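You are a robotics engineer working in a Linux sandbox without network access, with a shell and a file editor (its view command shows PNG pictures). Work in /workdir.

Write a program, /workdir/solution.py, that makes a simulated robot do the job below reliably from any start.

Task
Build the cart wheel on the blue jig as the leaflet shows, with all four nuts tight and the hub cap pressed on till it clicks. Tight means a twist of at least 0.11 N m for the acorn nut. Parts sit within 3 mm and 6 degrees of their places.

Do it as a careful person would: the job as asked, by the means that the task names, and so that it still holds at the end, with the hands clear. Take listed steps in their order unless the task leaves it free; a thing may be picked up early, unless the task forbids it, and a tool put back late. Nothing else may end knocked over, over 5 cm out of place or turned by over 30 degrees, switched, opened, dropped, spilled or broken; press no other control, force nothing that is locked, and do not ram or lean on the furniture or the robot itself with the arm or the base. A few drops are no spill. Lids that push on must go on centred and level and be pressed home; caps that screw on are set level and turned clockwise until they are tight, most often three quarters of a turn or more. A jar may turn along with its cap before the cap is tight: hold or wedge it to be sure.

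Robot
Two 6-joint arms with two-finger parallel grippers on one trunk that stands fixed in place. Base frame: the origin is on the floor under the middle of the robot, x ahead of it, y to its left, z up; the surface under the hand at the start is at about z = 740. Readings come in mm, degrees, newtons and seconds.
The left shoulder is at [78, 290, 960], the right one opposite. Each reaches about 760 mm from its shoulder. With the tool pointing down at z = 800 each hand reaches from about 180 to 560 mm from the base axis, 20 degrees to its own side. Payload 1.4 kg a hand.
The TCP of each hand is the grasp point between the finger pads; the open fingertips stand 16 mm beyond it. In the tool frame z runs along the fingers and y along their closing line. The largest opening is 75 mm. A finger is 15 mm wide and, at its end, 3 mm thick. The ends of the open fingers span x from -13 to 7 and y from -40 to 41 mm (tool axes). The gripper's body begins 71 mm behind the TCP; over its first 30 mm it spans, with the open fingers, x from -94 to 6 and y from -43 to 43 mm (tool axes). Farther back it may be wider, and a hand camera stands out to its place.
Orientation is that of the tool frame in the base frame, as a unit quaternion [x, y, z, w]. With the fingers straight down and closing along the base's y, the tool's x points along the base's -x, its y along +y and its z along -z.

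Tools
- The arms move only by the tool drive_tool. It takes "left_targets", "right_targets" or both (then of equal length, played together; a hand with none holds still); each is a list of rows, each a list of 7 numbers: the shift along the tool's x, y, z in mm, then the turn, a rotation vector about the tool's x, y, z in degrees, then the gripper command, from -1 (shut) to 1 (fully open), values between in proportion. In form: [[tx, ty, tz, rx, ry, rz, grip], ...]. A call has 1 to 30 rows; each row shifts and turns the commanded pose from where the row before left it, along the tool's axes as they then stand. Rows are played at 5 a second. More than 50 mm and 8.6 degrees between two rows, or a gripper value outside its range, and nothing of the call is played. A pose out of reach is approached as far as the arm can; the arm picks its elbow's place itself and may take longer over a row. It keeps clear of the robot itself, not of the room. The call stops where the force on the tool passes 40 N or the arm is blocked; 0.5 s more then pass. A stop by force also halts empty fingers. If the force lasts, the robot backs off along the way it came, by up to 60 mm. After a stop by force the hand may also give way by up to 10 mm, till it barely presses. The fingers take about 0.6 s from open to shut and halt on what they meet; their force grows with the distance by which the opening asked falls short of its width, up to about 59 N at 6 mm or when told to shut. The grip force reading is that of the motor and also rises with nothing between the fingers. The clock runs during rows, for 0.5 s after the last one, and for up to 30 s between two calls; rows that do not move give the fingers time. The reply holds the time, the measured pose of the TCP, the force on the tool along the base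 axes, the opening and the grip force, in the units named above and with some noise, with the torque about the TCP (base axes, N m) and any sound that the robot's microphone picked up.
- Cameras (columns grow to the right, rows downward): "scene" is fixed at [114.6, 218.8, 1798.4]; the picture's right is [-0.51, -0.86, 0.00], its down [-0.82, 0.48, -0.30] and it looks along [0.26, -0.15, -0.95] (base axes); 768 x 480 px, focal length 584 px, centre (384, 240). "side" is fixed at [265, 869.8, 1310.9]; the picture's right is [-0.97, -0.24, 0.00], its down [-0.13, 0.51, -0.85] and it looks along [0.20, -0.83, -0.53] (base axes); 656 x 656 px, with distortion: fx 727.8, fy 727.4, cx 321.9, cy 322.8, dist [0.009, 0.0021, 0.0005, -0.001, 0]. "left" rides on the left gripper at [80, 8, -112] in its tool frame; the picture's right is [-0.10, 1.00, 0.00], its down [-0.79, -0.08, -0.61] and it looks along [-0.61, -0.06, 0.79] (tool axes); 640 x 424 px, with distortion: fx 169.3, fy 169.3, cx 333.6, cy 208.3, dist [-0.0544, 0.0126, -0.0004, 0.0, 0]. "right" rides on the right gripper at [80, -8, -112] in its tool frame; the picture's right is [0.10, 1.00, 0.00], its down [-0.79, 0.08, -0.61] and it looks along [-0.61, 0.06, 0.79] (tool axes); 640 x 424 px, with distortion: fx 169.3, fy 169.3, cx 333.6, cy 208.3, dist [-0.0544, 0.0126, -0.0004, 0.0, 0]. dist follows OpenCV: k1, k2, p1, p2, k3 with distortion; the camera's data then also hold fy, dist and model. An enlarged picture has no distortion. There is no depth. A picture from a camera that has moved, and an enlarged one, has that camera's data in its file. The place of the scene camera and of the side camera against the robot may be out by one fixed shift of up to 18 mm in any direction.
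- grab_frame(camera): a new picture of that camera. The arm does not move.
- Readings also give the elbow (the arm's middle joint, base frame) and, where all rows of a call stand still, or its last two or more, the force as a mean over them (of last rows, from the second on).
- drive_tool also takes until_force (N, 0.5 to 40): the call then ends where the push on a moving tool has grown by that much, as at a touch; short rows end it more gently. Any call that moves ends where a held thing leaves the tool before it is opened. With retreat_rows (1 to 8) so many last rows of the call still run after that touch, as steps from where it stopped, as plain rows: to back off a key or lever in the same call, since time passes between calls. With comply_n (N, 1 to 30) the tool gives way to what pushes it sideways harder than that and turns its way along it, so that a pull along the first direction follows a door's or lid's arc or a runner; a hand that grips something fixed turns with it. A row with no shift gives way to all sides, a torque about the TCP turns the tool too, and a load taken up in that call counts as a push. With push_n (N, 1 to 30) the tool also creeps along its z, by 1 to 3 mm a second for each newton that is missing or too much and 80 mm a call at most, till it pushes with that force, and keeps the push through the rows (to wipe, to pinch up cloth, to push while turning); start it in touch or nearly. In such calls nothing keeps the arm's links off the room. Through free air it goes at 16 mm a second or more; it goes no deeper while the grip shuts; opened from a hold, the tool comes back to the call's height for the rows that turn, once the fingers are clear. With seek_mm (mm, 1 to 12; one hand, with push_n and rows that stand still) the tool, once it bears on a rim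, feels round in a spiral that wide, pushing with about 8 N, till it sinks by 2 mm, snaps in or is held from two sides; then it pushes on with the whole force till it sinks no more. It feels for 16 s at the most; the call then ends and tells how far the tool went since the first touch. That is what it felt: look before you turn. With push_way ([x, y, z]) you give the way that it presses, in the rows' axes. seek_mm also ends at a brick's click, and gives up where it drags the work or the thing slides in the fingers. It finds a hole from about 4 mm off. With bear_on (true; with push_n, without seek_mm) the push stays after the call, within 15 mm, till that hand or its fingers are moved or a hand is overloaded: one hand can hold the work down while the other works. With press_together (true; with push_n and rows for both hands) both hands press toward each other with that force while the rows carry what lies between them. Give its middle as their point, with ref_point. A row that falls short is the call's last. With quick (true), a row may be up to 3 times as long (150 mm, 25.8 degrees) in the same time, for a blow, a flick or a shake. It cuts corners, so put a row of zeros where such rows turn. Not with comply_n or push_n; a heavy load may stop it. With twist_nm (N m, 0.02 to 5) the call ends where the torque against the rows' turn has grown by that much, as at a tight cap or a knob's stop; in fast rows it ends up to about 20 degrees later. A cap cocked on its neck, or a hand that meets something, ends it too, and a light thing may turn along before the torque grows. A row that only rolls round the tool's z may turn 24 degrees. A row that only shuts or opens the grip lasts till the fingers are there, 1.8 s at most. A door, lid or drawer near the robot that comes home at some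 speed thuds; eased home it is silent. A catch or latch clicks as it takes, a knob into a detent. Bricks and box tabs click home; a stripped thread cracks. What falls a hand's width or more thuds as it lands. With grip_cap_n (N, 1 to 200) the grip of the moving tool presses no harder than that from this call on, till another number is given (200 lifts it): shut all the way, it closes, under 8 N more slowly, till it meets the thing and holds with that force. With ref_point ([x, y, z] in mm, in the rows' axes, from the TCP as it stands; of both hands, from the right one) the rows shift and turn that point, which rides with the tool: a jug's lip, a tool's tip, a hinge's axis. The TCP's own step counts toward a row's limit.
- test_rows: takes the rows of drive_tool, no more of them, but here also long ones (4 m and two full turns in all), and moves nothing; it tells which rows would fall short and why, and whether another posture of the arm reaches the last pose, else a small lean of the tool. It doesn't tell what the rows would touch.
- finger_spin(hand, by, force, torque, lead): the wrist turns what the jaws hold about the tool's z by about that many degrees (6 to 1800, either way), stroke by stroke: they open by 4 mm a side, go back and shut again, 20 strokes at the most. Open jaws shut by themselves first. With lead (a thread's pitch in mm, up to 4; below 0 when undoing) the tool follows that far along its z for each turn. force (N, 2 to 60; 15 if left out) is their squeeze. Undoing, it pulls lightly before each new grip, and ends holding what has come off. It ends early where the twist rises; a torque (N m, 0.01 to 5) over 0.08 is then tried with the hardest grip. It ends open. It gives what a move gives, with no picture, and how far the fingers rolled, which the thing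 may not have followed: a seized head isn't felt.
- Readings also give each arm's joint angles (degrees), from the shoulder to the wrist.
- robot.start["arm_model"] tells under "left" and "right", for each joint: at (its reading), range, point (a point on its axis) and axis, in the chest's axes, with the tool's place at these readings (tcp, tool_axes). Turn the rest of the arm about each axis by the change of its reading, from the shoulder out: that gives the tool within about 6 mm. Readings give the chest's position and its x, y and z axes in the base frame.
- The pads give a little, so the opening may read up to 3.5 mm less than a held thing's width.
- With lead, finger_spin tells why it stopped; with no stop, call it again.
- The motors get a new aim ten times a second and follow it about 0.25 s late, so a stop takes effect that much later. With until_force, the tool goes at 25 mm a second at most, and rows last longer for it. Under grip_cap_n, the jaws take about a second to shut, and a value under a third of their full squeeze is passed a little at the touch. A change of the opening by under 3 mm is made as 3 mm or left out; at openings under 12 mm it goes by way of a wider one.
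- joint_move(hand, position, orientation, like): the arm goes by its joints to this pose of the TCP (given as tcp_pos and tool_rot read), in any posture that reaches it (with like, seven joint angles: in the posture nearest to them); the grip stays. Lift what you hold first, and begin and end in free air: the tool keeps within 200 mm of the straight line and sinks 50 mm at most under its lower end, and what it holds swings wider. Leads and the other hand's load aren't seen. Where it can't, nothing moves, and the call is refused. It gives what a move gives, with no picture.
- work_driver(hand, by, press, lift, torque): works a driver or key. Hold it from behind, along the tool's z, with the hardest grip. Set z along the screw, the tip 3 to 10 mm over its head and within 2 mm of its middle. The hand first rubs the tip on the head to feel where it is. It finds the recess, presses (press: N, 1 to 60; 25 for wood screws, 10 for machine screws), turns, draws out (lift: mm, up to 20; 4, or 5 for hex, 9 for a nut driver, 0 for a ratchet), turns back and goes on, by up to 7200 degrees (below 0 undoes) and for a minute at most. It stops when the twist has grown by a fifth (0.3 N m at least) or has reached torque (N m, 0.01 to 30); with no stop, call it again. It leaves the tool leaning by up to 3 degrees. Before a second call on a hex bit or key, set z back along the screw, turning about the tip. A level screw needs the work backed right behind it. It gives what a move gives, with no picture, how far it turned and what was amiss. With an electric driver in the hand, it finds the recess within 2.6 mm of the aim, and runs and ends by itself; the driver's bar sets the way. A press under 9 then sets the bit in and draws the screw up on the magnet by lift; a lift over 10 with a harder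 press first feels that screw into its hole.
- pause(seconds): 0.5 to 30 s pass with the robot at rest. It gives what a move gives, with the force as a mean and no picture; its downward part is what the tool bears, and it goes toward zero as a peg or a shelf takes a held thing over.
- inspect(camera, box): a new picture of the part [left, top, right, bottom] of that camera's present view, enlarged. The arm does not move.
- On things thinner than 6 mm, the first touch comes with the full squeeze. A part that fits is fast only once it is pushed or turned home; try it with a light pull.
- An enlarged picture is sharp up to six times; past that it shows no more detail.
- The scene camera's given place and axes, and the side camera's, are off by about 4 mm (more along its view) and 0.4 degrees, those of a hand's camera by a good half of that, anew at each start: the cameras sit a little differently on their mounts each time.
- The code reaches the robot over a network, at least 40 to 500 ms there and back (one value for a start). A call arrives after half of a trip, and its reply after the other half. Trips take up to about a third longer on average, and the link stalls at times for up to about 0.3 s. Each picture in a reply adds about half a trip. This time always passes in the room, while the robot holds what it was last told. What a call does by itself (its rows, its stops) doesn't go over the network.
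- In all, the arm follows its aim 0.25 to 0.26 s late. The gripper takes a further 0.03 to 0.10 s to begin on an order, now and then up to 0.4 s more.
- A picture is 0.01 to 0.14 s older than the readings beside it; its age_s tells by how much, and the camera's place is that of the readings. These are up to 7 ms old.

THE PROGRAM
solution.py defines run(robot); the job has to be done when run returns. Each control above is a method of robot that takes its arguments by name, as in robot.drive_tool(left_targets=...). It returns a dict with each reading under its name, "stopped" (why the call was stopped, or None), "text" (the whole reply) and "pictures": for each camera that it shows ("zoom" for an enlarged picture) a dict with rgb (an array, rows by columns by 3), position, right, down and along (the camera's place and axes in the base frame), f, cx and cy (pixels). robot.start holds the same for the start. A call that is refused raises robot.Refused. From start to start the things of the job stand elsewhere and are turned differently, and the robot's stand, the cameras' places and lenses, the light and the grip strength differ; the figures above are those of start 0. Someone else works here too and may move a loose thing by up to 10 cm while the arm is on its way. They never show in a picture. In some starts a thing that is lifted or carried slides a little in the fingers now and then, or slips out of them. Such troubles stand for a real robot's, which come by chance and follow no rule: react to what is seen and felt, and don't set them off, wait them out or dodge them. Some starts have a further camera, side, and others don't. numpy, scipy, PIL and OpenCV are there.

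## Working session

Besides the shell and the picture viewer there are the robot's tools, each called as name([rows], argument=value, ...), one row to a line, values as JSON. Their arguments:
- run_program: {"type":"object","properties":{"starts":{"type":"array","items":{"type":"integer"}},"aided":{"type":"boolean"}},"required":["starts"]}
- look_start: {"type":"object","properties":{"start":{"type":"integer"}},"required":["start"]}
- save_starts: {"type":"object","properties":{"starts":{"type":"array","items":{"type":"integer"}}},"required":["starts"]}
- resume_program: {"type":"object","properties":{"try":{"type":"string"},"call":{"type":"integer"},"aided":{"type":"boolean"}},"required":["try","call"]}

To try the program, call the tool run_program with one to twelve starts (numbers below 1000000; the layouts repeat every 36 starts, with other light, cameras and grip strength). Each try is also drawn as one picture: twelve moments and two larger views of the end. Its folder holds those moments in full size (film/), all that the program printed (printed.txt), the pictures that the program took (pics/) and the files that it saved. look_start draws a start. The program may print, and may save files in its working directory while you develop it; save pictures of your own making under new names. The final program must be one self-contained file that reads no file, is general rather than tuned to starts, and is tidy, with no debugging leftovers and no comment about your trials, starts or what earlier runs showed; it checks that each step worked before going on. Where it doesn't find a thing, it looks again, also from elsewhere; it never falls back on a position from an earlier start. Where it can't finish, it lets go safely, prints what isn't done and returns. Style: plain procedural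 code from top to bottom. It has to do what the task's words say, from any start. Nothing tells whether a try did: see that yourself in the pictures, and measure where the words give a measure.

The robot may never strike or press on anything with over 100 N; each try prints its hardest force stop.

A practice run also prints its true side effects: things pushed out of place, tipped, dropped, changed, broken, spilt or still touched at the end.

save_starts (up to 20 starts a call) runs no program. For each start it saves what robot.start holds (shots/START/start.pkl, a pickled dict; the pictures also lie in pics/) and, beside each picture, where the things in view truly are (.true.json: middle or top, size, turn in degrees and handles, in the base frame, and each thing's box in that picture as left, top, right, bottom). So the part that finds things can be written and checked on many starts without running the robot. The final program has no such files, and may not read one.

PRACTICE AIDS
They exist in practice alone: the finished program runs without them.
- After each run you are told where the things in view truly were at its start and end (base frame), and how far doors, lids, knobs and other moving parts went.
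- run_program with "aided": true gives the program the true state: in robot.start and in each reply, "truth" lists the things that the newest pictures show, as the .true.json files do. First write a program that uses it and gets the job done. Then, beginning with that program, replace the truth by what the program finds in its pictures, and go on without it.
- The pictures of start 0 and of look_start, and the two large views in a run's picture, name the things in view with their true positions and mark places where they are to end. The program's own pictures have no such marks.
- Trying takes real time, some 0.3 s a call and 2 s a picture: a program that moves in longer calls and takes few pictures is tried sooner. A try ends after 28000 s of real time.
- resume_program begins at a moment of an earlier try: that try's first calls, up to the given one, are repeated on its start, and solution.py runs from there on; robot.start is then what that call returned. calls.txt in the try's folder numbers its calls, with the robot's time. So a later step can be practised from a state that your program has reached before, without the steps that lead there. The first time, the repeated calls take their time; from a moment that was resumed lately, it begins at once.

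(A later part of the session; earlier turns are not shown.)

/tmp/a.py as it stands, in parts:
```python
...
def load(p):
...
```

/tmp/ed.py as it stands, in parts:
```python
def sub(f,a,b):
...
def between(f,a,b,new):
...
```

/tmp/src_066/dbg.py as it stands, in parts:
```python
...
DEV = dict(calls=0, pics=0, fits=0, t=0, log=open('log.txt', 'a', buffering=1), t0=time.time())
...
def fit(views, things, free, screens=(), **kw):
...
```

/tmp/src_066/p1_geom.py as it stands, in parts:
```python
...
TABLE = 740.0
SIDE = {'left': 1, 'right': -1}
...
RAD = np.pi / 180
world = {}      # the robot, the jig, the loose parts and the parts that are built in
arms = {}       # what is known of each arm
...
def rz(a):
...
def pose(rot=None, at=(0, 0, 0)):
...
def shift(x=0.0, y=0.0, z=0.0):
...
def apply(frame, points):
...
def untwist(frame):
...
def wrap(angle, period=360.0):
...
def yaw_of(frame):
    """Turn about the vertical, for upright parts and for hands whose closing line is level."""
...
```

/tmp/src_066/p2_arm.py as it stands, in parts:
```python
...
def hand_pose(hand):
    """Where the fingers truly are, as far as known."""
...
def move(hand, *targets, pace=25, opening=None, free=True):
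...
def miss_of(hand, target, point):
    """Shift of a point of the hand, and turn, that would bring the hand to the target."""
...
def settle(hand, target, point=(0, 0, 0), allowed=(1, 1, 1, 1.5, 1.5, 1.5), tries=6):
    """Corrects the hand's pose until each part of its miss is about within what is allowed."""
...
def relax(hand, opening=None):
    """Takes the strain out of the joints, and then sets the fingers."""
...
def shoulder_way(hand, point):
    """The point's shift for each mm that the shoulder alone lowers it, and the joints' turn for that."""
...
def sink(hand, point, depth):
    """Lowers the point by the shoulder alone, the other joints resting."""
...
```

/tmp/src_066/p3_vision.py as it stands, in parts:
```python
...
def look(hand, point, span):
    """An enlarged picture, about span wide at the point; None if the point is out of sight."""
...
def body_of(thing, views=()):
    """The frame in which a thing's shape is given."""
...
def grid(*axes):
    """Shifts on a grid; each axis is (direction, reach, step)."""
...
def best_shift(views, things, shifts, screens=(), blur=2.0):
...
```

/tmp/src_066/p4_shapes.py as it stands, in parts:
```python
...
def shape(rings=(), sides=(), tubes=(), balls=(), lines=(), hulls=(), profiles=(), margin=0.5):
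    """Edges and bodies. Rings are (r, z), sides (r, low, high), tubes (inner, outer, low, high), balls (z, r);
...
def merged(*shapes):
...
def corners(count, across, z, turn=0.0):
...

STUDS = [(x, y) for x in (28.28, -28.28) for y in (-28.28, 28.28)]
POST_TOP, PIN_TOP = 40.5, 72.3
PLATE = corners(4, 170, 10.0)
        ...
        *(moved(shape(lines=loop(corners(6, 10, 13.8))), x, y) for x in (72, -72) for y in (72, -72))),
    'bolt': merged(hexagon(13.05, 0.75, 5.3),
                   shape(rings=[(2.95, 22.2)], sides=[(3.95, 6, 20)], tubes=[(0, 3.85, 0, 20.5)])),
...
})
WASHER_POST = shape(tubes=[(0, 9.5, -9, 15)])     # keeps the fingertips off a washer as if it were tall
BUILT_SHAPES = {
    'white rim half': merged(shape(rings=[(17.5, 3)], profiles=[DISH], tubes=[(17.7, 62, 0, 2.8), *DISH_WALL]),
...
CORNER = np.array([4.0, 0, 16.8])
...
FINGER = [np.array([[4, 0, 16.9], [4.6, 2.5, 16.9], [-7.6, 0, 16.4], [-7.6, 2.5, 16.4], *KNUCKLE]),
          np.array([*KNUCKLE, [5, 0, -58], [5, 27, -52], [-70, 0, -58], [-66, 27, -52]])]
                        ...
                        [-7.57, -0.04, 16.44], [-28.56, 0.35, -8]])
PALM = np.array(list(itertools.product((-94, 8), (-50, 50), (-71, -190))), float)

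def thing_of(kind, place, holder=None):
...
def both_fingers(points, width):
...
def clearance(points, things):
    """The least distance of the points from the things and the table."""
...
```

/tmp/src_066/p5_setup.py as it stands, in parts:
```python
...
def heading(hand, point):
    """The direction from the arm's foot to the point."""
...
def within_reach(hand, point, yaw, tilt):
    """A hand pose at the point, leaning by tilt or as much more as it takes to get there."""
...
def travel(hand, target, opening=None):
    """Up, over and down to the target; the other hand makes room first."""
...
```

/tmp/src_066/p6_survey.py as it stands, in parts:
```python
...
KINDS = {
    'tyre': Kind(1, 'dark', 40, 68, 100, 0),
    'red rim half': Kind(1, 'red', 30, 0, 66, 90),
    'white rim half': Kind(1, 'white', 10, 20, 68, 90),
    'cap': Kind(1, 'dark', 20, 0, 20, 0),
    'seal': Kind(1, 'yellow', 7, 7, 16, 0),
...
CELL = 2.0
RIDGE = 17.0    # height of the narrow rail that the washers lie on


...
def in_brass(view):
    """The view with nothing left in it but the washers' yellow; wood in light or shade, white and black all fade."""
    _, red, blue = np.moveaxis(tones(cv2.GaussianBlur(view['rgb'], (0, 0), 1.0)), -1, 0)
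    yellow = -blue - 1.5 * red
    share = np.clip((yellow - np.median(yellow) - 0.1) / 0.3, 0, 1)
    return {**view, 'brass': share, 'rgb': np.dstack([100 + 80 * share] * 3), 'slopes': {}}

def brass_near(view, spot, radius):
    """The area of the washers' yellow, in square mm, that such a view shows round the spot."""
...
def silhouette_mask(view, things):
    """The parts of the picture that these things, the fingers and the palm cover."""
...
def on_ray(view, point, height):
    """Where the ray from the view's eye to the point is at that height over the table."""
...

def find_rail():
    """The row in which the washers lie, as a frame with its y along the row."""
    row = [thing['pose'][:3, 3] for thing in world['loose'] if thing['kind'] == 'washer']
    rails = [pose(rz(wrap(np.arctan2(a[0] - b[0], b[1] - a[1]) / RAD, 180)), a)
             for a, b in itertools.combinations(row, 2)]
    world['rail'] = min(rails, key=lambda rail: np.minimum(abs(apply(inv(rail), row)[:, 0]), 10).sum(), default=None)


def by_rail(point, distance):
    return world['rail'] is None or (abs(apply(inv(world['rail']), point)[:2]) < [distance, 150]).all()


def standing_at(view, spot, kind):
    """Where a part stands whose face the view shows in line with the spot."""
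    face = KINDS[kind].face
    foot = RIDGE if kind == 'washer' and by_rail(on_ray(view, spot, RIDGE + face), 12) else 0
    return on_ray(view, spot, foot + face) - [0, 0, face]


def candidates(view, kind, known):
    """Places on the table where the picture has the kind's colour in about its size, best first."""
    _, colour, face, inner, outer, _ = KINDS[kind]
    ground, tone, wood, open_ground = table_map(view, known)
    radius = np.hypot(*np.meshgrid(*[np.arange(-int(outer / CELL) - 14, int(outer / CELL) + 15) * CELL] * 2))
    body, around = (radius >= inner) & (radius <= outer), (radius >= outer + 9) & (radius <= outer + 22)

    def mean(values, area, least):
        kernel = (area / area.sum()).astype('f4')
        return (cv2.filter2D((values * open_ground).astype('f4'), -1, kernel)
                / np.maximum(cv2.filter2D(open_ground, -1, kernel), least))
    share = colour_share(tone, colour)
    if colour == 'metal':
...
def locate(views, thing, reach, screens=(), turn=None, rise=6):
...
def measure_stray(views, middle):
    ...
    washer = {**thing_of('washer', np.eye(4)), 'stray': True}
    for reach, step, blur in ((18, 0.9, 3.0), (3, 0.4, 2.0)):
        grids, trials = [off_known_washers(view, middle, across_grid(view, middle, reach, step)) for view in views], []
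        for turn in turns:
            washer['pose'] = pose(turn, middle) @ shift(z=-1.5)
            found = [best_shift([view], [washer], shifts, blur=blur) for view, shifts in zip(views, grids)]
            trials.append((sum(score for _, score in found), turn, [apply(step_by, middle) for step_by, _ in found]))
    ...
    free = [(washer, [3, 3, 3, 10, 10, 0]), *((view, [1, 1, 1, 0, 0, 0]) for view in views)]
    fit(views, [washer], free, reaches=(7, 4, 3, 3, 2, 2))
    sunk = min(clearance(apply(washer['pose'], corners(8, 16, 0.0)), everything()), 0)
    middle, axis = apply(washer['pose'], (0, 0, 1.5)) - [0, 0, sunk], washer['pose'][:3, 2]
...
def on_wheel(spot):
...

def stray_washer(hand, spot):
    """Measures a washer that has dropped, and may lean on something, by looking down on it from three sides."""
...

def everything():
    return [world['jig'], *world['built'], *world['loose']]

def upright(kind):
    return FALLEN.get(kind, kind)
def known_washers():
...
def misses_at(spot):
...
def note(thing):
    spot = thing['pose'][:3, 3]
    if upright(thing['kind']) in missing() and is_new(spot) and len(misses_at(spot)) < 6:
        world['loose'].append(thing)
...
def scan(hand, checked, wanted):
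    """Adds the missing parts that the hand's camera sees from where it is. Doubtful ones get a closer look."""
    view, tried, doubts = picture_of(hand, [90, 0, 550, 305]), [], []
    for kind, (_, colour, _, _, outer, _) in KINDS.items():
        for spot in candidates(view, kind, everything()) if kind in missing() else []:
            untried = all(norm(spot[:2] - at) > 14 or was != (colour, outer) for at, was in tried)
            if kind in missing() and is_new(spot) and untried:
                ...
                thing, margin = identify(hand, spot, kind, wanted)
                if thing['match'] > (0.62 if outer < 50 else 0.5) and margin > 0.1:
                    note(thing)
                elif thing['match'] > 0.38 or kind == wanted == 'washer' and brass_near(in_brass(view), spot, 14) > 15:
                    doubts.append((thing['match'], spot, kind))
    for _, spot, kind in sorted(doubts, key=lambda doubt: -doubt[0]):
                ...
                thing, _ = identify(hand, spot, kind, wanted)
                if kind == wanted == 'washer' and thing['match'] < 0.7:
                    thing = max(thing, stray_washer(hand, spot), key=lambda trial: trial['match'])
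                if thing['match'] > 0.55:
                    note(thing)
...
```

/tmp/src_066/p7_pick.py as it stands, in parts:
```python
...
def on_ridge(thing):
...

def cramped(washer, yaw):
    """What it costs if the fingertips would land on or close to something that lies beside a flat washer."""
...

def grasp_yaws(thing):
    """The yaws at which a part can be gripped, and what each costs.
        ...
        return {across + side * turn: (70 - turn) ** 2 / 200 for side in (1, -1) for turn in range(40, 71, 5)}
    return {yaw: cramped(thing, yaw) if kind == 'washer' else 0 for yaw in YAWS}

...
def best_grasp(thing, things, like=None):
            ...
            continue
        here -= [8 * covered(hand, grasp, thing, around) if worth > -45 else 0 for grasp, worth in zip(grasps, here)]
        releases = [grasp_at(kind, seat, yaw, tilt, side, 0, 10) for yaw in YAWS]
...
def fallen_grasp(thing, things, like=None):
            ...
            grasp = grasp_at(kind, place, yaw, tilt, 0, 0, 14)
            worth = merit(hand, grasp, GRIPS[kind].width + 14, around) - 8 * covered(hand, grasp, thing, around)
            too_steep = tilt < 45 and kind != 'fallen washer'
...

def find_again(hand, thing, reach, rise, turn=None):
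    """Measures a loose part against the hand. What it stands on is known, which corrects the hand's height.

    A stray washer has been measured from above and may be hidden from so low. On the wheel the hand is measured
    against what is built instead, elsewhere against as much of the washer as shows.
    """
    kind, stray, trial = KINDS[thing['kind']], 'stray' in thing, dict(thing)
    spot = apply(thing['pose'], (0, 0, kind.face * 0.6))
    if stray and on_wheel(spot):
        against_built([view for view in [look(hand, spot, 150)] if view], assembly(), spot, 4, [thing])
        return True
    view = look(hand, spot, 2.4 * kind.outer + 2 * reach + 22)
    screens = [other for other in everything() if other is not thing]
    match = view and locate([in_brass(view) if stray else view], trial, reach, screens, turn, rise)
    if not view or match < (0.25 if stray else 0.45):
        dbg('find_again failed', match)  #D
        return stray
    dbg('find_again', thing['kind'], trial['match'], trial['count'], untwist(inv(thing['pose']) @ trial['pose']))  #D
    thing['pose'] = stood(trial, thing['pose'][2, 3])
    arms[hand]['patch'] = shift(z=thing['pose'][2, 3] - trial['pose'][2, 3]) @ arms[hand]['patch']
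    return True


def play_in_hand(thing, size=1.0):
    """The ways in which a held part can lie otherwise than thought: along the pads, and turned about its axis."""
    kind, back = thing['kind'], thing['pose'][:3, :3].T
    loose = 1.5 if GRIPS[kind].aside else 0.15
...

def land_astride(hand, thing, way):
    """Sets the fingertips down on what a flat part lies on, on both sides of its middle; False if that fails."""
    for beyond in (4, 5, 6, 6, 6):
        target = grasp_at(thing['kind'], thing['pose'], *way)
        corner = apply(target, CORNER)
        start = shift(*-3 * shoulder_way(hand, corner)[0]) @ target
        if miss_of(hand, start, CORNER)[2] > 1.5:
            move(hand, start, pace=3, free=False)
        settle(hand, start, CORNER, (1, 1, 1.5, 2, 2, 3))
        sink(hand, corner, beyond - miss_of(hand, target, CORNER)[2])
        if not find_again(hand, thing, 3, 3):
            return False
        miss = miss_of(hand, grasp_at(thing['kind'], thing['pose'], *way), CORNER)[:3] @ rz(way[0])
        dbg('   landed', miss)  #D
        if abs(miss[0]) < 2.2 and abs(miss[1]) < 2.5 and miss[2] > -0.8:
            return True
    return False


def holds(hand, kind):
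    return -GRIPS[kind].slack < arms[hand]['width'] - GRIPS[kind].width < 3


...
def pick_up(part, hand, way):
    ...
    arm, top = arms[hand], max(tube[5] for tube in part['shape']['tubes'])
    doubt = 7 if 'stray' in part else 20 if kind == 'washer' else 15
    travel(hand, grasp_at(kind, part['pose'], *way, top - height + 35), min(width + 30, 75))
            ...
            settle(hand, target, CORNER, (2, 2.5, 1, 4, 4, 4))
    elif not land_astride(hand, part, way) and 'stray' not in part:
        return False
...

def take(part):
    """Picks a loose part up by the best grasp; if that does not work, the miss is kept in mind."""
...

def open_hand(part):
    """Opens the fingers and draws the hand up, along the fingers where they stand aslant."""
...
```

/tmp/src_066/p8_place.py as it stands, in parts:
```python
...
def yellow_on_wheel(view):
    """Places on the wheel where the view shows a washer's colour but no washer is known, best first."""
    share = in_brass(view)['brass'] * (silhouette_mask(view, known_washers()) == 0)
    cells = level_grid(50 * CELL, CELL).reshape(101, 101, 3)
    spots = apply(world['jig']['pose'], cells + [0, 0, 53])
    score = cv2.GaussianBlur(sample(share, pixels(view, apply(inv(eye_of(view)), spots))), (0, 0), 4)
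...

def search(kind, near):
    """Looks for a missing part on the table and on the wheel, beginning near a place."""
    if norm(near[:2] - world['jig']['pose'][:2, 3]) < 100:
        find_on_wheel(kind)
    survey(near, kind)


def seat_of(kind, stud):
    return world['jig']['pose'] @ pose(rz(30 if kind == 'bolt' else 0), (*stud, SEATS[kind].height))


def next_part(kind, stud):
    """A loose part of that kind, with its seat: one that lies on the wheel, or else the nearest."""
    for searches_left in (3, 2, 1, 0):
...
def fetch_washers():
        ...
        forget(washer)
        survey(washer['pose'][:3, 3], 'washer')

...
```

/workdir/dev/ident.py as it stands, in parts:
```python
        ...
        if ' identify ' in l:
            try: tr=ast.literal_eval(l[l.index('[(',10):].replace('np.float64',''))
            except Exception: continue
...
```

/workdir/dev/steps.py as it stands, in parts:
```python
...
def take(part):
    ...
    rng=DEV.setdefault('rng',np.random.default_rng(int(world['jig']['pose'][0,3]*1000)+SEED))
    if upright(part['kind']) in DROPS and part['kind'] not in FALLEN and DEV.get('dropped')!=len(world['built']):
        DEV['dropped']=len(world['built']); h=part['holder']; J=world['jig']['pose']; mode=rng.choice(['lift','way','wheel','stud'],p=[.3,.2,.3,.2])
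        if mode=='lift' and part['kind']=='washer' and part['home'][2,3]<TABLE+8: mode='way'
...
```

```bash
cd /workdir; cat > /tmp/p.py <<'E'
import sys; sys.path.insert(0,'/tmp')
from ed import sub, between
f='src/p4_shapes.py'
sub(f,'''STUDS = [(x, y) for x in (28.28, -28.28) for y in (-28.28, 28.28)]
''','''def rail_shape(frame):
    """The board that the washers come on, with its narrow ridge, in that frame. Only its long edges count."""
    blocks = [[apply(frame, list(itertools.product((-half, half), [y], heights))) for y in (-77, 77)]
              for half, heights in ((21.8, (0, 7.8)), (5, (7.8, RIDGE)))]
    return merged(*(shape(lines=zip(*ends), hulls=[np.vstack(ends)]) for ends in blocks))


STUDS = [(x, y) for x in (28.28, -28.28) for y in (-28.28, 28.28)]
''')
sub(f,'POST_TOP, PIN_TOP = 40.5, 72.3','POST_TOP, PIN_TOP, RIDGE = 40.5, 72.3, 17.0')
sub(f,'''    'bolt': merged(hexagon''','''    'rail': rail_shape(np.eye(4)),
    'bolt': merged(hexagon''')
sub(f,'''WASHER_POST = shape(tubes=[(0, 9.5, -9, 15)])     # keeps the fingertips off a washer as if it were tall
''','''# thin parts made thick, to keep the fingertips off them
BULKY_SHAPES = {'washer': shape(tubes=[(0, 9.5, -9, 6)]), 'white rim half': shape(tubes=[(59.3, 90, -9, 15.2)])}
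''')
sub(f,'''PALM = np''','''FINGER_RIBS = np.vstack([np.linspace(part[a], part[b], 9) for part in FINGER
                         for a, b in ((0, 2), (1, 3), (0, 4), (1, 5), (2, 6), (3, 7))])
PALM = np''')
f='src/p6_survey.py'
sub(f,'''RIDGE = 17.0    # height of the narrow rail that the washers lie on
''','')
sub(f,'''    """The view with nothing left in it but the washers' yellow; wood in light or shade, white and black all fade."""
''','''    """The view with nothing left in it but the washers' yellow; under 'brass' is what no known washer explains."""
''')
sub(f,'''    return {**view, 'brass': share, 'rgb': np.dstack([100 + 80 * share] * 3), 'slopes': {}}''',
'''    unknown = silhouette_mask(view, known_washers()) == 0
    return {**view, 'brass': share * unknown, 'rgb': np.dstack([100 + 80 * share] * 3), 'slopes': {}}''')
between(f,'def find_rail','def standing_at','''def find_rail():
    """The row in which the washers lie, as a frame on the table with its y along the row."""
    row = [thing['pose'][:3, 3] for thing in world['loose'] if thing['kind'] == 'washer']
    rails = [pose(rz(wrap(np.arctan2(a[0] - b[0], b[1] - a[1]) / RAD, 180)), (*a[:2], TABLE))
             for a, b in itertools.combinations(row, 2)]
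    if rails:
        rail = min(rails, key=lambda rail: np.minimum(abs(apply(inv(rail), row)[:, 0]), 10).sum())
        world['rail'] = rail @ shift(y=apply(inv(rail), row)[:, 1].mean())


def by_rail(point, distance=50):
    return world['rail'] is not None and (abs(apply(inv(world['rail']), point)[:2]) < [distance, 120]).all()


def measure_rail(views):
    """Corrects the pose of the rail, which is light and may have been pushed, and by it the views' height."""
    rail, trials = thing_of('rail', world['rail']), []
    for yaw in np.arange(-30, 31, 1.5):
        rail['pose'] = world['rail'] @ pose(rz(yaw))
        step_by, score = best_shift(views, [rail], grid((rail['pose'][:3, 0], 25, 0.7), ((0, 0, 1), 6, 1.5)))
        trials.append((score, step_by @ rail['pose']))
    rail['pose'] = max(trials, key=lambda trial: trial[0])[1]
    fit(views, [rail], [(rail, [2, 0, 2, 0.1, 0.1, 3])], everything(), reaches=(5, 3, 2))
    dbg('RAIL', rail['match'], untwist(inv(world['rail']) @ rail['pose']))  #D
    if rail['match'] > 0.45:
        world['rail'] = stood(rail, TABLE)
        for view in views:
            view['pose'] = shift(z=TABLE - rail['pose'][2, 3]) @ view['pose']


''')
sub(f,'''    foot = RIDGE if kind == 'washer' and by_rail(on_ray(view, spot, RIDGE + face), 12) else 0
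''','''    in_row = world['rail'] is None or by_rail(on_ray(view, spot, RIDGE + face), 12)
    foot = RIDGE if kind == 'washer' and in_row else 0
''')
sub(f,'''    for reach, step, blur in ((18, 0.9, 3.0), (3, 0.4, 2.0)):
''','''    for reach, step, blur, screens in ((18, 0.9, 3.0, []), (3, 0.4, 2.0, with_rail(everything()))):
''')
sub(f,'[washer], shifts, blur=blur)','[washer], shifts, screens, blur)')
sub(f,'fit(views, [washer], free, reaches=','fit(views, [washer], free, screens, reaches=')
sub(f,'corners(8, 16, 0.0)), everything()), 0)','corners(8, 16, 0.0)), screens), 0)')
between(f,'def stray_washer','def everything','''def clearest(views, spot):
    """Those of the views, and two if possible, that show most of an unknown washer near the spot."""
    views = [in_brass(view) for view in views]
    areas = [brass_near(view, spot, 22) for view in views]
    *_, second, most = sorted([0, 0, *areas])
    dbg('areas', np.round(areas))  #D
    return [view for view, area in zip(views, areas) if area >= max(min(second, most / 2), 20)]


def stray_washer(hand, spot):
    """Measures a washer that has dropped, and may lean on something, by looking down on it from three sides."""
    above, views = np.array([spot[0] - 10, spot[1], TABLE + 130]), []
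    for turn in (-45, 0, 45):
        travel(hand, within_reach(hand, above, heading(hand, above) + turn, 18), 75)
        view = look(hand, spot, 140)
        if view and on_wheel(spot):
            against_built([view], assembly(), spot, 6)
        views += [view] if view else []
    keep('stray', views, everything(), spot=spot, rail=world['rail'], call=DEV['calls'])  #D
    if views and by_rail(spot):
        measure_rail(views)
    views = clearest(views, spot)
    return measure_stray(views, spot) if len(views) > 1 else {'match': 0}


''')
sub(f,'''def upright(kind):''','''def with_rail(things):
    return things if world['rail'] is None else [*things, thing_of('rail', world['rail'])]


def upright(kind):''')
sub(f,'''    """Adds the missing parts that the hand's camera sees from where it is. Doubtful ones get a closer look."""
''','''    """Adds the missing parts that the hand's camera sees from where it is.

    Doubtful ones get a closer look, and so does a lost washer by the rail, which may lie on any of its steps.
    """
''')
sub(f,'''                if thing['match'] > (0.62 if outer < 50 else 0.5) and margin > 0.1:
                    note(thing)
                elif thing['match'] > 0.38 or kind == wanted == 'washer' and brass_near(in_brass(view), spot, 14) > 15:
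''','''                lost = kind == wanted == 'washer'
                if thing['match'] > (0.62 if outer < 50 else 0.5) and margin > 0.1 and not (lost and by_rail(spot)):
                    note(thing)
                elif thing['match'] > 0.38 or lost and brass_near(in_brass(view), spot, 14) > 15:
''')
sub(f,'''                if kind == wanted == 'washer' and thing['match'] < 0.7:
                    thing = max(thing, stray_washer(hand, spot), key=lambda trial: trial['match'])
''','''                if kind == wanted == 'washer' and (thing['match'] < 0.7 or by_rail(spot)):
                    stray = stray_washer(hand, spot)
                    thing = stray if stray['match'] > 0.55 else thing
''')
f='src/p7_pick.py'
between(f,'def cramped','def grasp_yaws','''def hindrance(hand, grasp, thing, things):
    """What it costs if the others hide a thing, or if the fingers would land on or close to them beside a washer."""
    cost = 8 * covered(hand, grasp, thing, things)
    if upright(thing['kind']) == 'washer' and not on_ridge(thing):
        ribs = apply(grasp, np.vstack([*both_fingers(FINGER_RIBS, 20), *both_fingers(FINGER_RIBS, 27)]))
        ribs[:, 2] = np.maximum(ribs[:, 2], thing['pose'][2, 3] + 4)
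        bulky = [{**other, 'shape': BULKY_SHAPES.get(other['kind'], other['shape'])} for other in with_rail(things)]
        cost += 4 * max(3 - clearance(ribs, bulky), 0)
    return cost


''')
sub(f,'''    return {yaw: cramped(thing, yaw) if kind == 'washer' else 0 for yaw in YAWS}''','''    return dict.fromkeys(YAWS, 0)''')
sub(f,'[8 * covered(hand, grasp, thing, around) if','[hindrance(hand, grasp, thing, around) if')
sub(f,'around) - 8 * covered(hand, grasp, thing, around)','around) - hindrance(hand, grasp, thing, around)')
between(f,'def find_again','def play_in_hand','''def find_again(hand, thing, reach, rise, turn=None):
    """Measures a loose part against the hand. What it stands on is known, which corrects the hand's height.

    A stray washer has been measured from above and may be hidden from so low, so what it lies by is measured too.
    """
    kind, stray, trial = KINDS[thing['kind']], 'stray' in thing, dict(thing)
    spot = apply(thing['pose'], (0, 0, kind.face * 0.6))
    if stray and on_wheel(spot):
        against_built([view for view in [look(hand, spot, 150)] if view], assembly(), spot, 4, [thing])
        return True
    anchored = stray and by_rail(spot)
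    if anchored:
        trial['shape'] = merged(thing['shape'], rail_shape(inv(body_of(thing)) @ world['rail']))
    view = look(hand, spot, 2.4 * kind.outer + 2 * reach + 22)
    screens = [other for other in everything() if other is not thing]
    if not view or locate([view], trial, reach, screens, turn, rise) < (0.35 if anchored else 0.45):
        dbg('find_again failed', trial.get('match'))  #D
        return False
    dbg('find_again', thing['kind'], trial['match'], trial['count'], untwist(inv(thing['pose']) @ trial['pose']))  #D
    if not anchored:
        thing['pose'] = stood(trial, thing['pose'][2, 3])
    arms[hand]['patch'] = shift(*thing['pose'][:3, 3] - trial['pose'][:3, 3]) @ arms[hand]['patch']
    return True


''')
between(f,'def land_astride','def holds','''def land_astride(hand, thing, way):
    """Sets the fingertips down on what a flat part lies on, on both sides of its middle; False if that fails."""
    hover = 3
    for beyond in (4, 5, 6, 6, 6):
        target = grasp_at(thing['kind'], thing['pose'], *way)
        corner = apply(target, CORNER)
        start = shift(*-hover * shoulder_way(hand, corner)[0]) @ target
        if miss_of(hand, start, CORNER)[2] > 1.5:
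            move(hand, start, pace=3, free=False)
        settle(hand, start, CORNER, (1, 1, 1.5, 2, 2, 3))
        sink(hand, corner, beyond - miss_of(hand, target, CORNER)[2])
        if not find_again(hand, thing, 3, 3):
            return False
        miss = miss_of(hand, grasp_at(thing['kind'], thing['pose'], *way), CORNER)[:3] @ rz(way[0])
        dbg('   landed', miss)  #D
        if abs(miss[0]) < 2.2 and abs(miss[1]) < 2.5 and miss[2] > -0.8:
            return True
        hover = 3 + max(-miss[2], 0)
    return False


''')
sub(f,"doubt = 7 if 'stray' in part else","doubt = 10 if 'stray' in part else")
sub(f,"""    elif not land_astride(hand, part, way) and 'stray' not in part:""","""    elif not land_astride(hand, part, way) and not on_wheel(part['pose'][:3, 3]):""")
E
python /tmp/p.py; grep -n "WASHER_POST\|cramped\|by_rail" src/*.py | cut -c1-150
cat > dev/strayoff.py <<'E'
# reruns the stray measurement and grasp choice on saved views: run:call:state[:x,y,z]
exec(open('dev/off.py').read())
ims=[]
for a in sys.argv[1:]:
    run,c,st,*sp=a.split(':');c=int(c)
    w,A,_=pickle.load(open(f'runs/{run}/state_s.pkl','rb')); world.update(w); find_rail(); R=world['rail']
    w,A,_=pickle.load(open(f'runs/{run}/state_{st}.pkl','rb')); world.update(w,rail=R,misses=[]); arms.update(A); world['loose']=[t for t in world['loose'] if 'washer' not in t['kind']]
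    for h in SIDE: arms[h]['patch']=np.eye(4)
    V,T=revive([r for r in records(run,'fit') if r['call']==c][-1],pre=True)
    spot=np.array([float(x) for x in sp[0].split(',')]) if sp else T[0]['pose'][:3,3]+[3,-3,4]
    print('==',a,len(V)); t0=time.time()
    if by_rail(spot): measure_rail(V)
    W=clearest(V,spot)
    if len(W)<2: continue
    t=measure_stray(W,spot); t['seat']=seat_of('washer',STUDS[3]); world['loose'].append(t); print('  match',round(t['match'],2),t['kind'],round(time.time()-t0,1))
    b=choose_grasp(t); g=grasp_at(t['kind'],t['pose'],*b[2:],0,14); print('  hindrance',hindrance(b[1],g,t,[x for x in everything() if x is not t]),'rail yaw',yaw_of(world['rail']),round(time.time()-t0,1))
    ims+=[draw(V[0],[t],V,with_rail(assembly()),crop=t)[::-1,::-1].copy()]
sheet(ims,'v/a.png',5,300)
E
python dev/strayoff.py 066_start133:881:13:538,27,793 066_start133:618:11 066_start133:667:11 066_start69:727:10 066_start69:789:10 066_start69:868:11 066_start131:765:11 066_start132:862:13 066_start132:651:11 066_start132:1173:13 2>&1 | sed 's/np.float64//g; s/np.int64//g'
```

```text
src/p6_survey.py:124:def by_rail(point, distance=50):
src/p6_survey.py:147:    in_row = world['rail'] is None or by_rail(on_ray(view, spot, RIDGE + face), 12)
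src/p6_survey.py:289:    if views and by_rail(spot):
src/p6_survey.py:355:                if thing['match'] > (0.62 if outer < 50 else 0.5) and margin > 0.1 and not (lost and by_rail(spot)):
src/p6_survey.py:367:                if kind == wanted == 'washer' and (thing['match'] < 0.7 or by_rail(spot)):
src/p7_pick.py:183:    anchored = stray and by_rail(spot)
== 066_start133:881:13:538,27,793 3
areas [161. 115.  29.]
STRAY [541.12  21.85 788.69] 0.59 145.14 [1.0, 0.94] -1.37 [0. 0.]
  match 0.97 washer 4.3
grasp washer ((-30.272490362110425), 'left', (25), 42, 0)
  hindrance 23.633033371064343 rail yaw 14.389227946078847 7.5
== 066_start133:618:11 3
areas [185. 177. 192.]
STRAY [489.76  26.25 788.54] 2.70 5.58 [1.0, 0.96, 0.0] -1.34 [0.16 0.46 0.34]
  match 0.98 washer 7.5
grasp washer ((-13.8117206021533), 'left', (-30), 18, 0)
  hindrance 10.27127047493243 rail yaw 14.389227946078847 11.0
== 066_start133:667:11 3
areas [198. 209. 205.]
STRAY [482.89  30.49 788.68] 0.58 -1.63 [1.0, 1.0, 0.88] -0.82 [0. 0. 0.]
  match 1.0 washer 7.2
grasp washer ((-14.203472412334033), 'left', (-65), 18, 0)
  hindrance 10.207349460962982 rail yaw 14.389227946078847 10.5
== 066_start69:727:10 3
areas [209. 183. 121.]
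STRAY [547.8   60.54 788.66] 0.43 140.39 [0.96, 1.0, 1.0] -0.61 [0.33 0.08 0.33]
  match 0.98 washer 6.3
grasp washer ((-16.835976534101547), 'left', (-20), 18, 0)
  hindrance 5.5674087141765085 rail yaw -20.169768867012863 9.0
== 066_start69:789:10 3
areas [209. 205. 174.]
STRAY [553.65  61.3  788.7 ] 0.68 118.92 [1.0, 1.0, 1.0] -0.91 [0. 0. 0.]
  match 1.0 washer 7.4
grasp washer ((-9.584040736811225), 'left', (-25), 24, 0)
  hindrance 0.5495641617935831 rail yaw -20.169768867012863 9.7
== 066_start69:868:11 3
areas [209. 207. 208.]
STRAY [567.17  58.64 788.65] 0.35 128.48 [1.0, 1.0, 1.0] -0.72 [0.02 0.01 0.01]
  match 1.0 washer 4.0
grasp washer ((-28.238153687390128), 'right', (5), 54, 0)
  hindrance 13.36642509874352 rail yaw -20.169768867012863 5.2
== 066_start131:765:11 3
RAIL 0.53 [11.85  6.84 -2.1   0.07  0.01 30.25]
areas [252. 240. 244.]
STRAY [619.75 124.94 741.63] 0.91 -131.18 [1.0, 0.95, 1.0] -0.16 [0.11 0.24 0.13]
  match 0.98 washer 7.6
grasp washer ((-29.407199226125908), 'left', (0), 30, 0)
  hindrance 23.492899089919955 rail yaw 30.081926224933653 8.7
== 066_start132:862:13 3
RAIL 0.71 [ 2.06  0.05 -1.5  -0.01  0.02  1.84]
areas [233. 180. 174.]
STRAY [635.39 129.97 749.35] 0.32 -52.72 [1.0, 1.0, 1.0] -0.57 [0.29 0.49 0.26]
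  match 1.0 washer 5.1
grasp washer ((-8.481740337069692), 'left', (-5), 30, 0)
  hindrance 0.0 rail yaw -6.252801563258234 6.0
== 066_start132:651:11 3
RAIL 0.75 [ 4.2  -0.   -3.    0.01 -0.    0.42]
areas [138. 111. 113.]
STRAY [641.65 208.38 755.67] 39.88 -6.93 [0.73, 0.79, 0.86] 0 [0.18 0.3  0.16]
  match 0.79 fallen washer 7.7
grasp fallen washer ((-7.947288451802109), 'left', (-6.931729185533044), 30, 0)
  hindrance 4.786965593689729 rail yaw -7.66705970572275 7.9
== 066_start132:1173:13 3
RAIL 0.63 [-9.56 -1.77 -1.76 -0.   -0.    9.85]
areas [227. 168. 146.]
STRAY [631.7  134.95 749.38] 0.79 -21.24 [1.0, 1.0, 1.0] -0.23 [0.1  0.11 0.03]
  match 1.0 washer 7.0
grasp washer ((-8.88422193970921), 'left', (0), 30, 0)
  hindrance 1.9209817616101645 rail yaw 1.766827084800803 8.3
```

```bash
cd /workdir; cat > /tmp/p.py <<'E'
import sys; sys.path.insert(0,'/tmp')
from ed import sub, between
f='src/p7_pick.py'
between(f,'def hindrance','def grasp_yaws','''def bulky(things):
    return [{**thing, 'shape': BULKY_SHAPES.get(thing['kind'], thing['shape'])} for thing in with_rail(things)]


def hindrance(hand, grasp, thing, things, openings=(20, 27)):
    """What it costs if the others hide a thing, or if the fingers would land on or close to them beside a washer."""
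    cost = 8 * covered(hand, grasp, thing, things)
    if upright(thing['kind']) == 'washer' and not on_ridge(thing):
        ribs = apply(grasp, np.vstack([ribs for width in openings for ribs in both_fingers(FINGER_RIBS, width)]))
        ribs[:, 2] = np.maximum(ribs[:, 2], thing['pose'][2, 3] + 4)
        cost += 4 * max(3 - clearance(ribs, bulky(things)), 0)
    return cost


''')
between(f,'def take(part)','def open_hand','''def freer_place(washer, things):
    """The nearest pose to which a flat washer can slide so that it has most room round it."""
    def clear(step, across):
        return clearance(washer['pose'][:3, 3] + step + corners(16, across, 2.5), things) > 0

    def worth(step):
        passes = all(clear(step * share, 16) for share in (0.25, 0.5, 0.75))
        return passes * sum(clear(step, across) for across in range(22, 50, 4)) - norm(step) / 12
    steps = [rz(turn) @ [length, 0, 0] for turn in range(0, 360, 15) for length in range(0, 31, 5)]
    return shift(*max(steps, key=worth)) @ washer['pose']


def drag_clear(washer):
    """Draws a flat washer that is hemmed in into the open, with the fingertips in its hole; False if it is not."""
    around = [other for other in everything() if other is not washer]
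    ends = [washer['pose'], freer_place(washer, bulky(around))]

    def worth(way):
        grasps = [grasp_at('washer', end, *way[1:]) for end in ends]
        return min(merit(way[0], grasp, 0, around) - hindrance(way[0], grasp, washer, around, [0]) for grasp in grasps)
    hand, *way = max(itertools.product(SIDE, YAWS[::2], range(18, 49, 6), [0]), key=worth)
    step = ends[1] @ inv(ends[0])
    dbg('DRAG', hand, way, step[:3, 3], worth((hand, *way)))  #D
    if norm(step[:3, 3]) < 4 or worth((hand, *way)) < USABLE:
        return False
    travel(hand, grasp_at('washer', washer['pose'], *way, 35), 0)
    for above, reach in ((10, 10), (5, 4)):
        find_again(hand, washer, reach, reach)
        target = grasp_at('washer', washer['pose'], *way, above)
        move(hand, target, pace=8)
        settle(hand, target, CORNER, (0.9, 0.9, 1.5, 3, 3, 4))
    tip, goal = {'holder': hand, 'pose': inv(grasp_at('washer', np.eye(4), *way))}, shift(*washer['pose'][:3, 3])
    sink(hand, goal[:3, 3], offset(tip, goal)[2] + 2)
    for _ in range(5):
        dbg('   drag', offset(tip, step @ goal), arms[hand]['force'])  #D
        if norm(offset(tip, step @ goal)[:2]) > 2.5:
            wiggle(tip, step @ goal, -1, 1.5, 1)
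    relax(hand)
    move(hand, shift(z=30) @ hand_pose(hand), pace=8)
    return True


def take(part):
    """Picks a loose part up by the best grasp; if that does not work, the miss is kept in mind.

    A flat washer that offers no good grasp, or has been missed twice, is only drawn clear for the next try.
    """
    spot = part['pose'][:3, 3]
    worth, hand, *way = choose_grasp(part)
    tries = len(misses_at(spot))
    hemmed_in = part['kind'] == 'washer' and not on_ridge(part) and tries % 2 == 0 and (tries or worth < -20)
    if not (hemmed_in and drag_clear(part)) and worth > USABLE and pick_up(part, hand, way):
        return True
    world['misses'].append((spot, way[0]))
    return False


''')
sub('src/p6_survey.py','len(misses_at(spot)) < 6','len(misses_at(spot)) < 8')
E
python /tmp/p.py
cat >> dev/strayoff.py <<'E'
E
sed -i "s/^    ims+=\[draw(V\[0\].*/&\n    def travel(*a): raise Trouble()\n    try: drag_clear(t)\n    except Trouble: pass\n    print('  from centre',apply(inv(world['jig']['pose']),t['pose'][:3,3]),round(time.time()-t0,1))/" dev/strayoff.py
python dev/strayoff.py 066_start133:881:13:538,27,793 066_start133:618:11 066_start69:727:10 066_start69:868:11 066_start131:765:11 066_start132:862:13 2>&1 | sed 's/np.float64//g; s/np.int64//g' | grep "==\|DRAG\|centre\|Error\|line"; grep -n "rail" src/p5_setup.py
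```

```text
== 066_start133:881:13:538,27,793 3
DRAG left [(-70), 36, 0] [ 10.61 -10.61   0.  ] -9.04
  from centre [23.52  9.82 47.19] 11.2
== 066_start133:618:11 3
DRAG right [(50), 24, 0] [-10.   -17.32   0.  ] -2.92
  from centre [-27.93  12.94  47.04] 12.2
== 066_start69:727:10 3
DRAG left [(-50), 42, 0] [ 8.66 -5.    0.  ] -2.91
  from centre [29.89  5.72 47.16] 11.6
== 066_start69:868:11 3
DRAG left [(-60), 30, 0] [-10.   0.   0.] -4.38
  from centre [49.13  2.77 47.15] 13.1
== 066_start131:765:11 3
DRAG left [(-40), 42, 0] [-14.49  -3.88   0.  ] -2.89
  from centre [105.74 120.64   0.13] 11.1
== 066_start132:862:13 3
DRAG left [(-20), 36, 0] [15.  0.  0.] -5.25
  from centre [123.98  86.62   7.85] 8.1
5:    world.update(robot=robot, jig=None, loose=[], built=[], heard=[], rail=None, misses=[])
```

```bash
cd /workdir; cat > /tmp/p.py <<'E'
import sys; sys.path.insert(0,'/tmp')
from ed import sub, between
f='src/p8_place.py'
between(f,'def search(kind','def seat_of','''def search(kind, near):
    """Looks for a missing part on the table and on the wheel, beginning near a place.

    After a mishap at the rail, the other washers may have dropped off its ridge, and are looked for too.
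    """
    if kind == 'washer' and by_rail(near):
        world['loose'] = [thing for thing in world['loose'] if not on_ridge(thing)]
    if norm(near[:2] - world['jig']['pose'][:2, 3]) < 100:
        find_on_wheel(kind)
    survey(near, kind)


''')
sub(f,"survey(washer['pose'][:3, 3], 'washer')","search('washer', washer['pose'][:3, 3])")
sub(f,"""    share = in_brass(view)['brass'] * (silhouette_mask(view, known_washers()) == 0)
    cells = level_grid(50 * CELL, CELL).reshape(101, 101, 3)
""","""    share, cells = in_brass(view)['brass'], level_grid(50 * CELL, CELL).reshape(101, 101, 3)
""")
f='dev/steps.py'
sub(f,"""    if upright(part['kind']) in DROPS and part['kind'] not in FALLEN and DEV.get('dropped')!=len(world['built']):""",
"""    when=DEV.setdefault('when',rng.choice([10,11,12,13],ONLY,replace=False))
    if upright(part['kind']) in DROPS and part['kind'] not in FALLEN and DEV.get('dropped')!=len(world['built']) and (part['kind']!='washer' or len(world['built']) in when):""")
sub(f,"p=[.3,.2,.3,.2]","p=[.45,.05,.35,.15]")
E
python /tmp/p.py; sed -i 's/SEED=${SEED:-0}"/SEED=${SEED:-0}; ONLY=${ONLY:-1}"/' st; DROPS=washer ./st 20; python -m py_compile solution.py; awk 'length>120 && !/  #D$/ {print FILENAME": "FNR}' src/p*.py; python -m pyflakes solution.py 2>/dev/null | head; grep -n "def on_ridge" -A2 src/p7_pick.py
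```

```text
76:def on_ridge(thing):
77-    return thing['kind'] == 'washer' and world['rail'] is not None and abs(thing['pose'][2, 3] - TABLE - RIDGE) < 5
78-
```

```bash
cd /workdir; cat > dev/anch.py <<'E'
exec(open('dev/off.py').read())
ims=[]
for run,c,st,lows in (('066_start132',862,13,(864,866,879)),('066_start132',925,13,(927,930,935)),('066_start132',651,11,(709,713,718)),('066_start131',765,11,(767,775,783))):
    w,A,_=pickle.load(open(f'runs/{run}/state_s.pkl','rb')); world.update(w); find_rail(); R=world['rail']
    w,A,_=pickle.load(open(f'runs/{run}/state_{st}.pkl','rb')); world.update(w,rail=R,misses=[]); arms.update(A); world['loose']=[t for t in world['loose'] if 'washer' not in t['kind']]
    V,T=revive([r for r in records(run,'fit') if r['call']==c][-1],pre=True); spot=T[0]['pose'][:3,3]
    measure_rail(V); t=measure_stray(clearest(V,spot),spot)
    for l in lows:
        (v,),_=revive([r for r in records(run,'fit') if r['call']==l][-1],pre=True)
        def look(*a): return v
        arms['left']['patch']=np.eye(4); find_again('left',t,10,11); v['pose']=arms['left']['patch']@v['pose']
        ims.append(draw(v,[t,*with_rail([])],[v])[::-1,::-1].copy())
sheet(ims,'v/a.png',3,440)
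E
python dev/anch.py | sed 's/np.float64//g'
```

```text
RAIL 0.71 [ 2.06  0.05 -1.5  -0.01  0.02  1.84]
areas [223. 176. 172.]
STRAY [635.42 129.96 749.34] 0.30 -56.38 [1.0, 1.0, 1.0] -0.62 [0.19 0.33 0.2 ]
find_again washer 0.80 91 [ 0.93 -1.46 -3.4   0.03 -0.27 -0.  ]
find_again washer 0.80 84 [ 0.66  0.39 -0.18 -0.1  -0.22  0.  ]
find_again washer 0.54 75 [-0.1  -0.91  0.42 -0.04 -0.3   0.  ]
RAIL 0.73 [-3.82 -0.4  -1.08  0.01  0.    5.76]
areas [224. 180. 166.]
STRAY [634.15 132.   749.35] 0.32 -54.09 [0.94, 1.0, 1.0] -0.74 [0. 0. 0.]
find_again washer 0.82 86 [ 0.35  0.01 -0.68  0.24 -0.07  0.  ]
find_again washer 0.72 72 [ 0.61 -0.43  0.24  0.16 -0.26  0.  ]
find_again washer 0.68 62 [-0.19 -0.02 -0.85  0.23 -0.12  0.  ]
RAIL 0.75 [ 4.2  -0.   -3.    0.01 -0.    0.42]
areas [133. 109. 114.]
STRAY [641.57 208.4  755.8 ] 39.91 -6.99 [0.73, 0.79, 0.83] 0 [0.08 0.09 0.11]
find_again fallen washer 0.52 126 [ 1.41 -0.74 -2.76  0.23 -0.24  0.  ]
find_again fallen washer 0.39 107 [ 2.9  -0.8   0.16  0.09  0.29  0.  ]
find_again failed 0.32
RAIL 0.53 [11.85  6.84 -2.1   0.07  0.01 30.25]
areas [245. 236. 243.]
STRAY [619.79 124.96 741.63] 0.93 -135.33 [1.0, 0.95, 1.0] -0.28 [0.14 0.22 0.24]
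find_again washer 0.75 153 [-2.07  0.29 -2.7   0.31  0.04  0.  ]
find_again washer 0.61 138 [-3.32 -0.18  0.22  0.33 -0.78 -0.  ]
find_again washer 0.57 139 [-2.99 -0.1   1.24  0.45 -0.15  0.  ]
```

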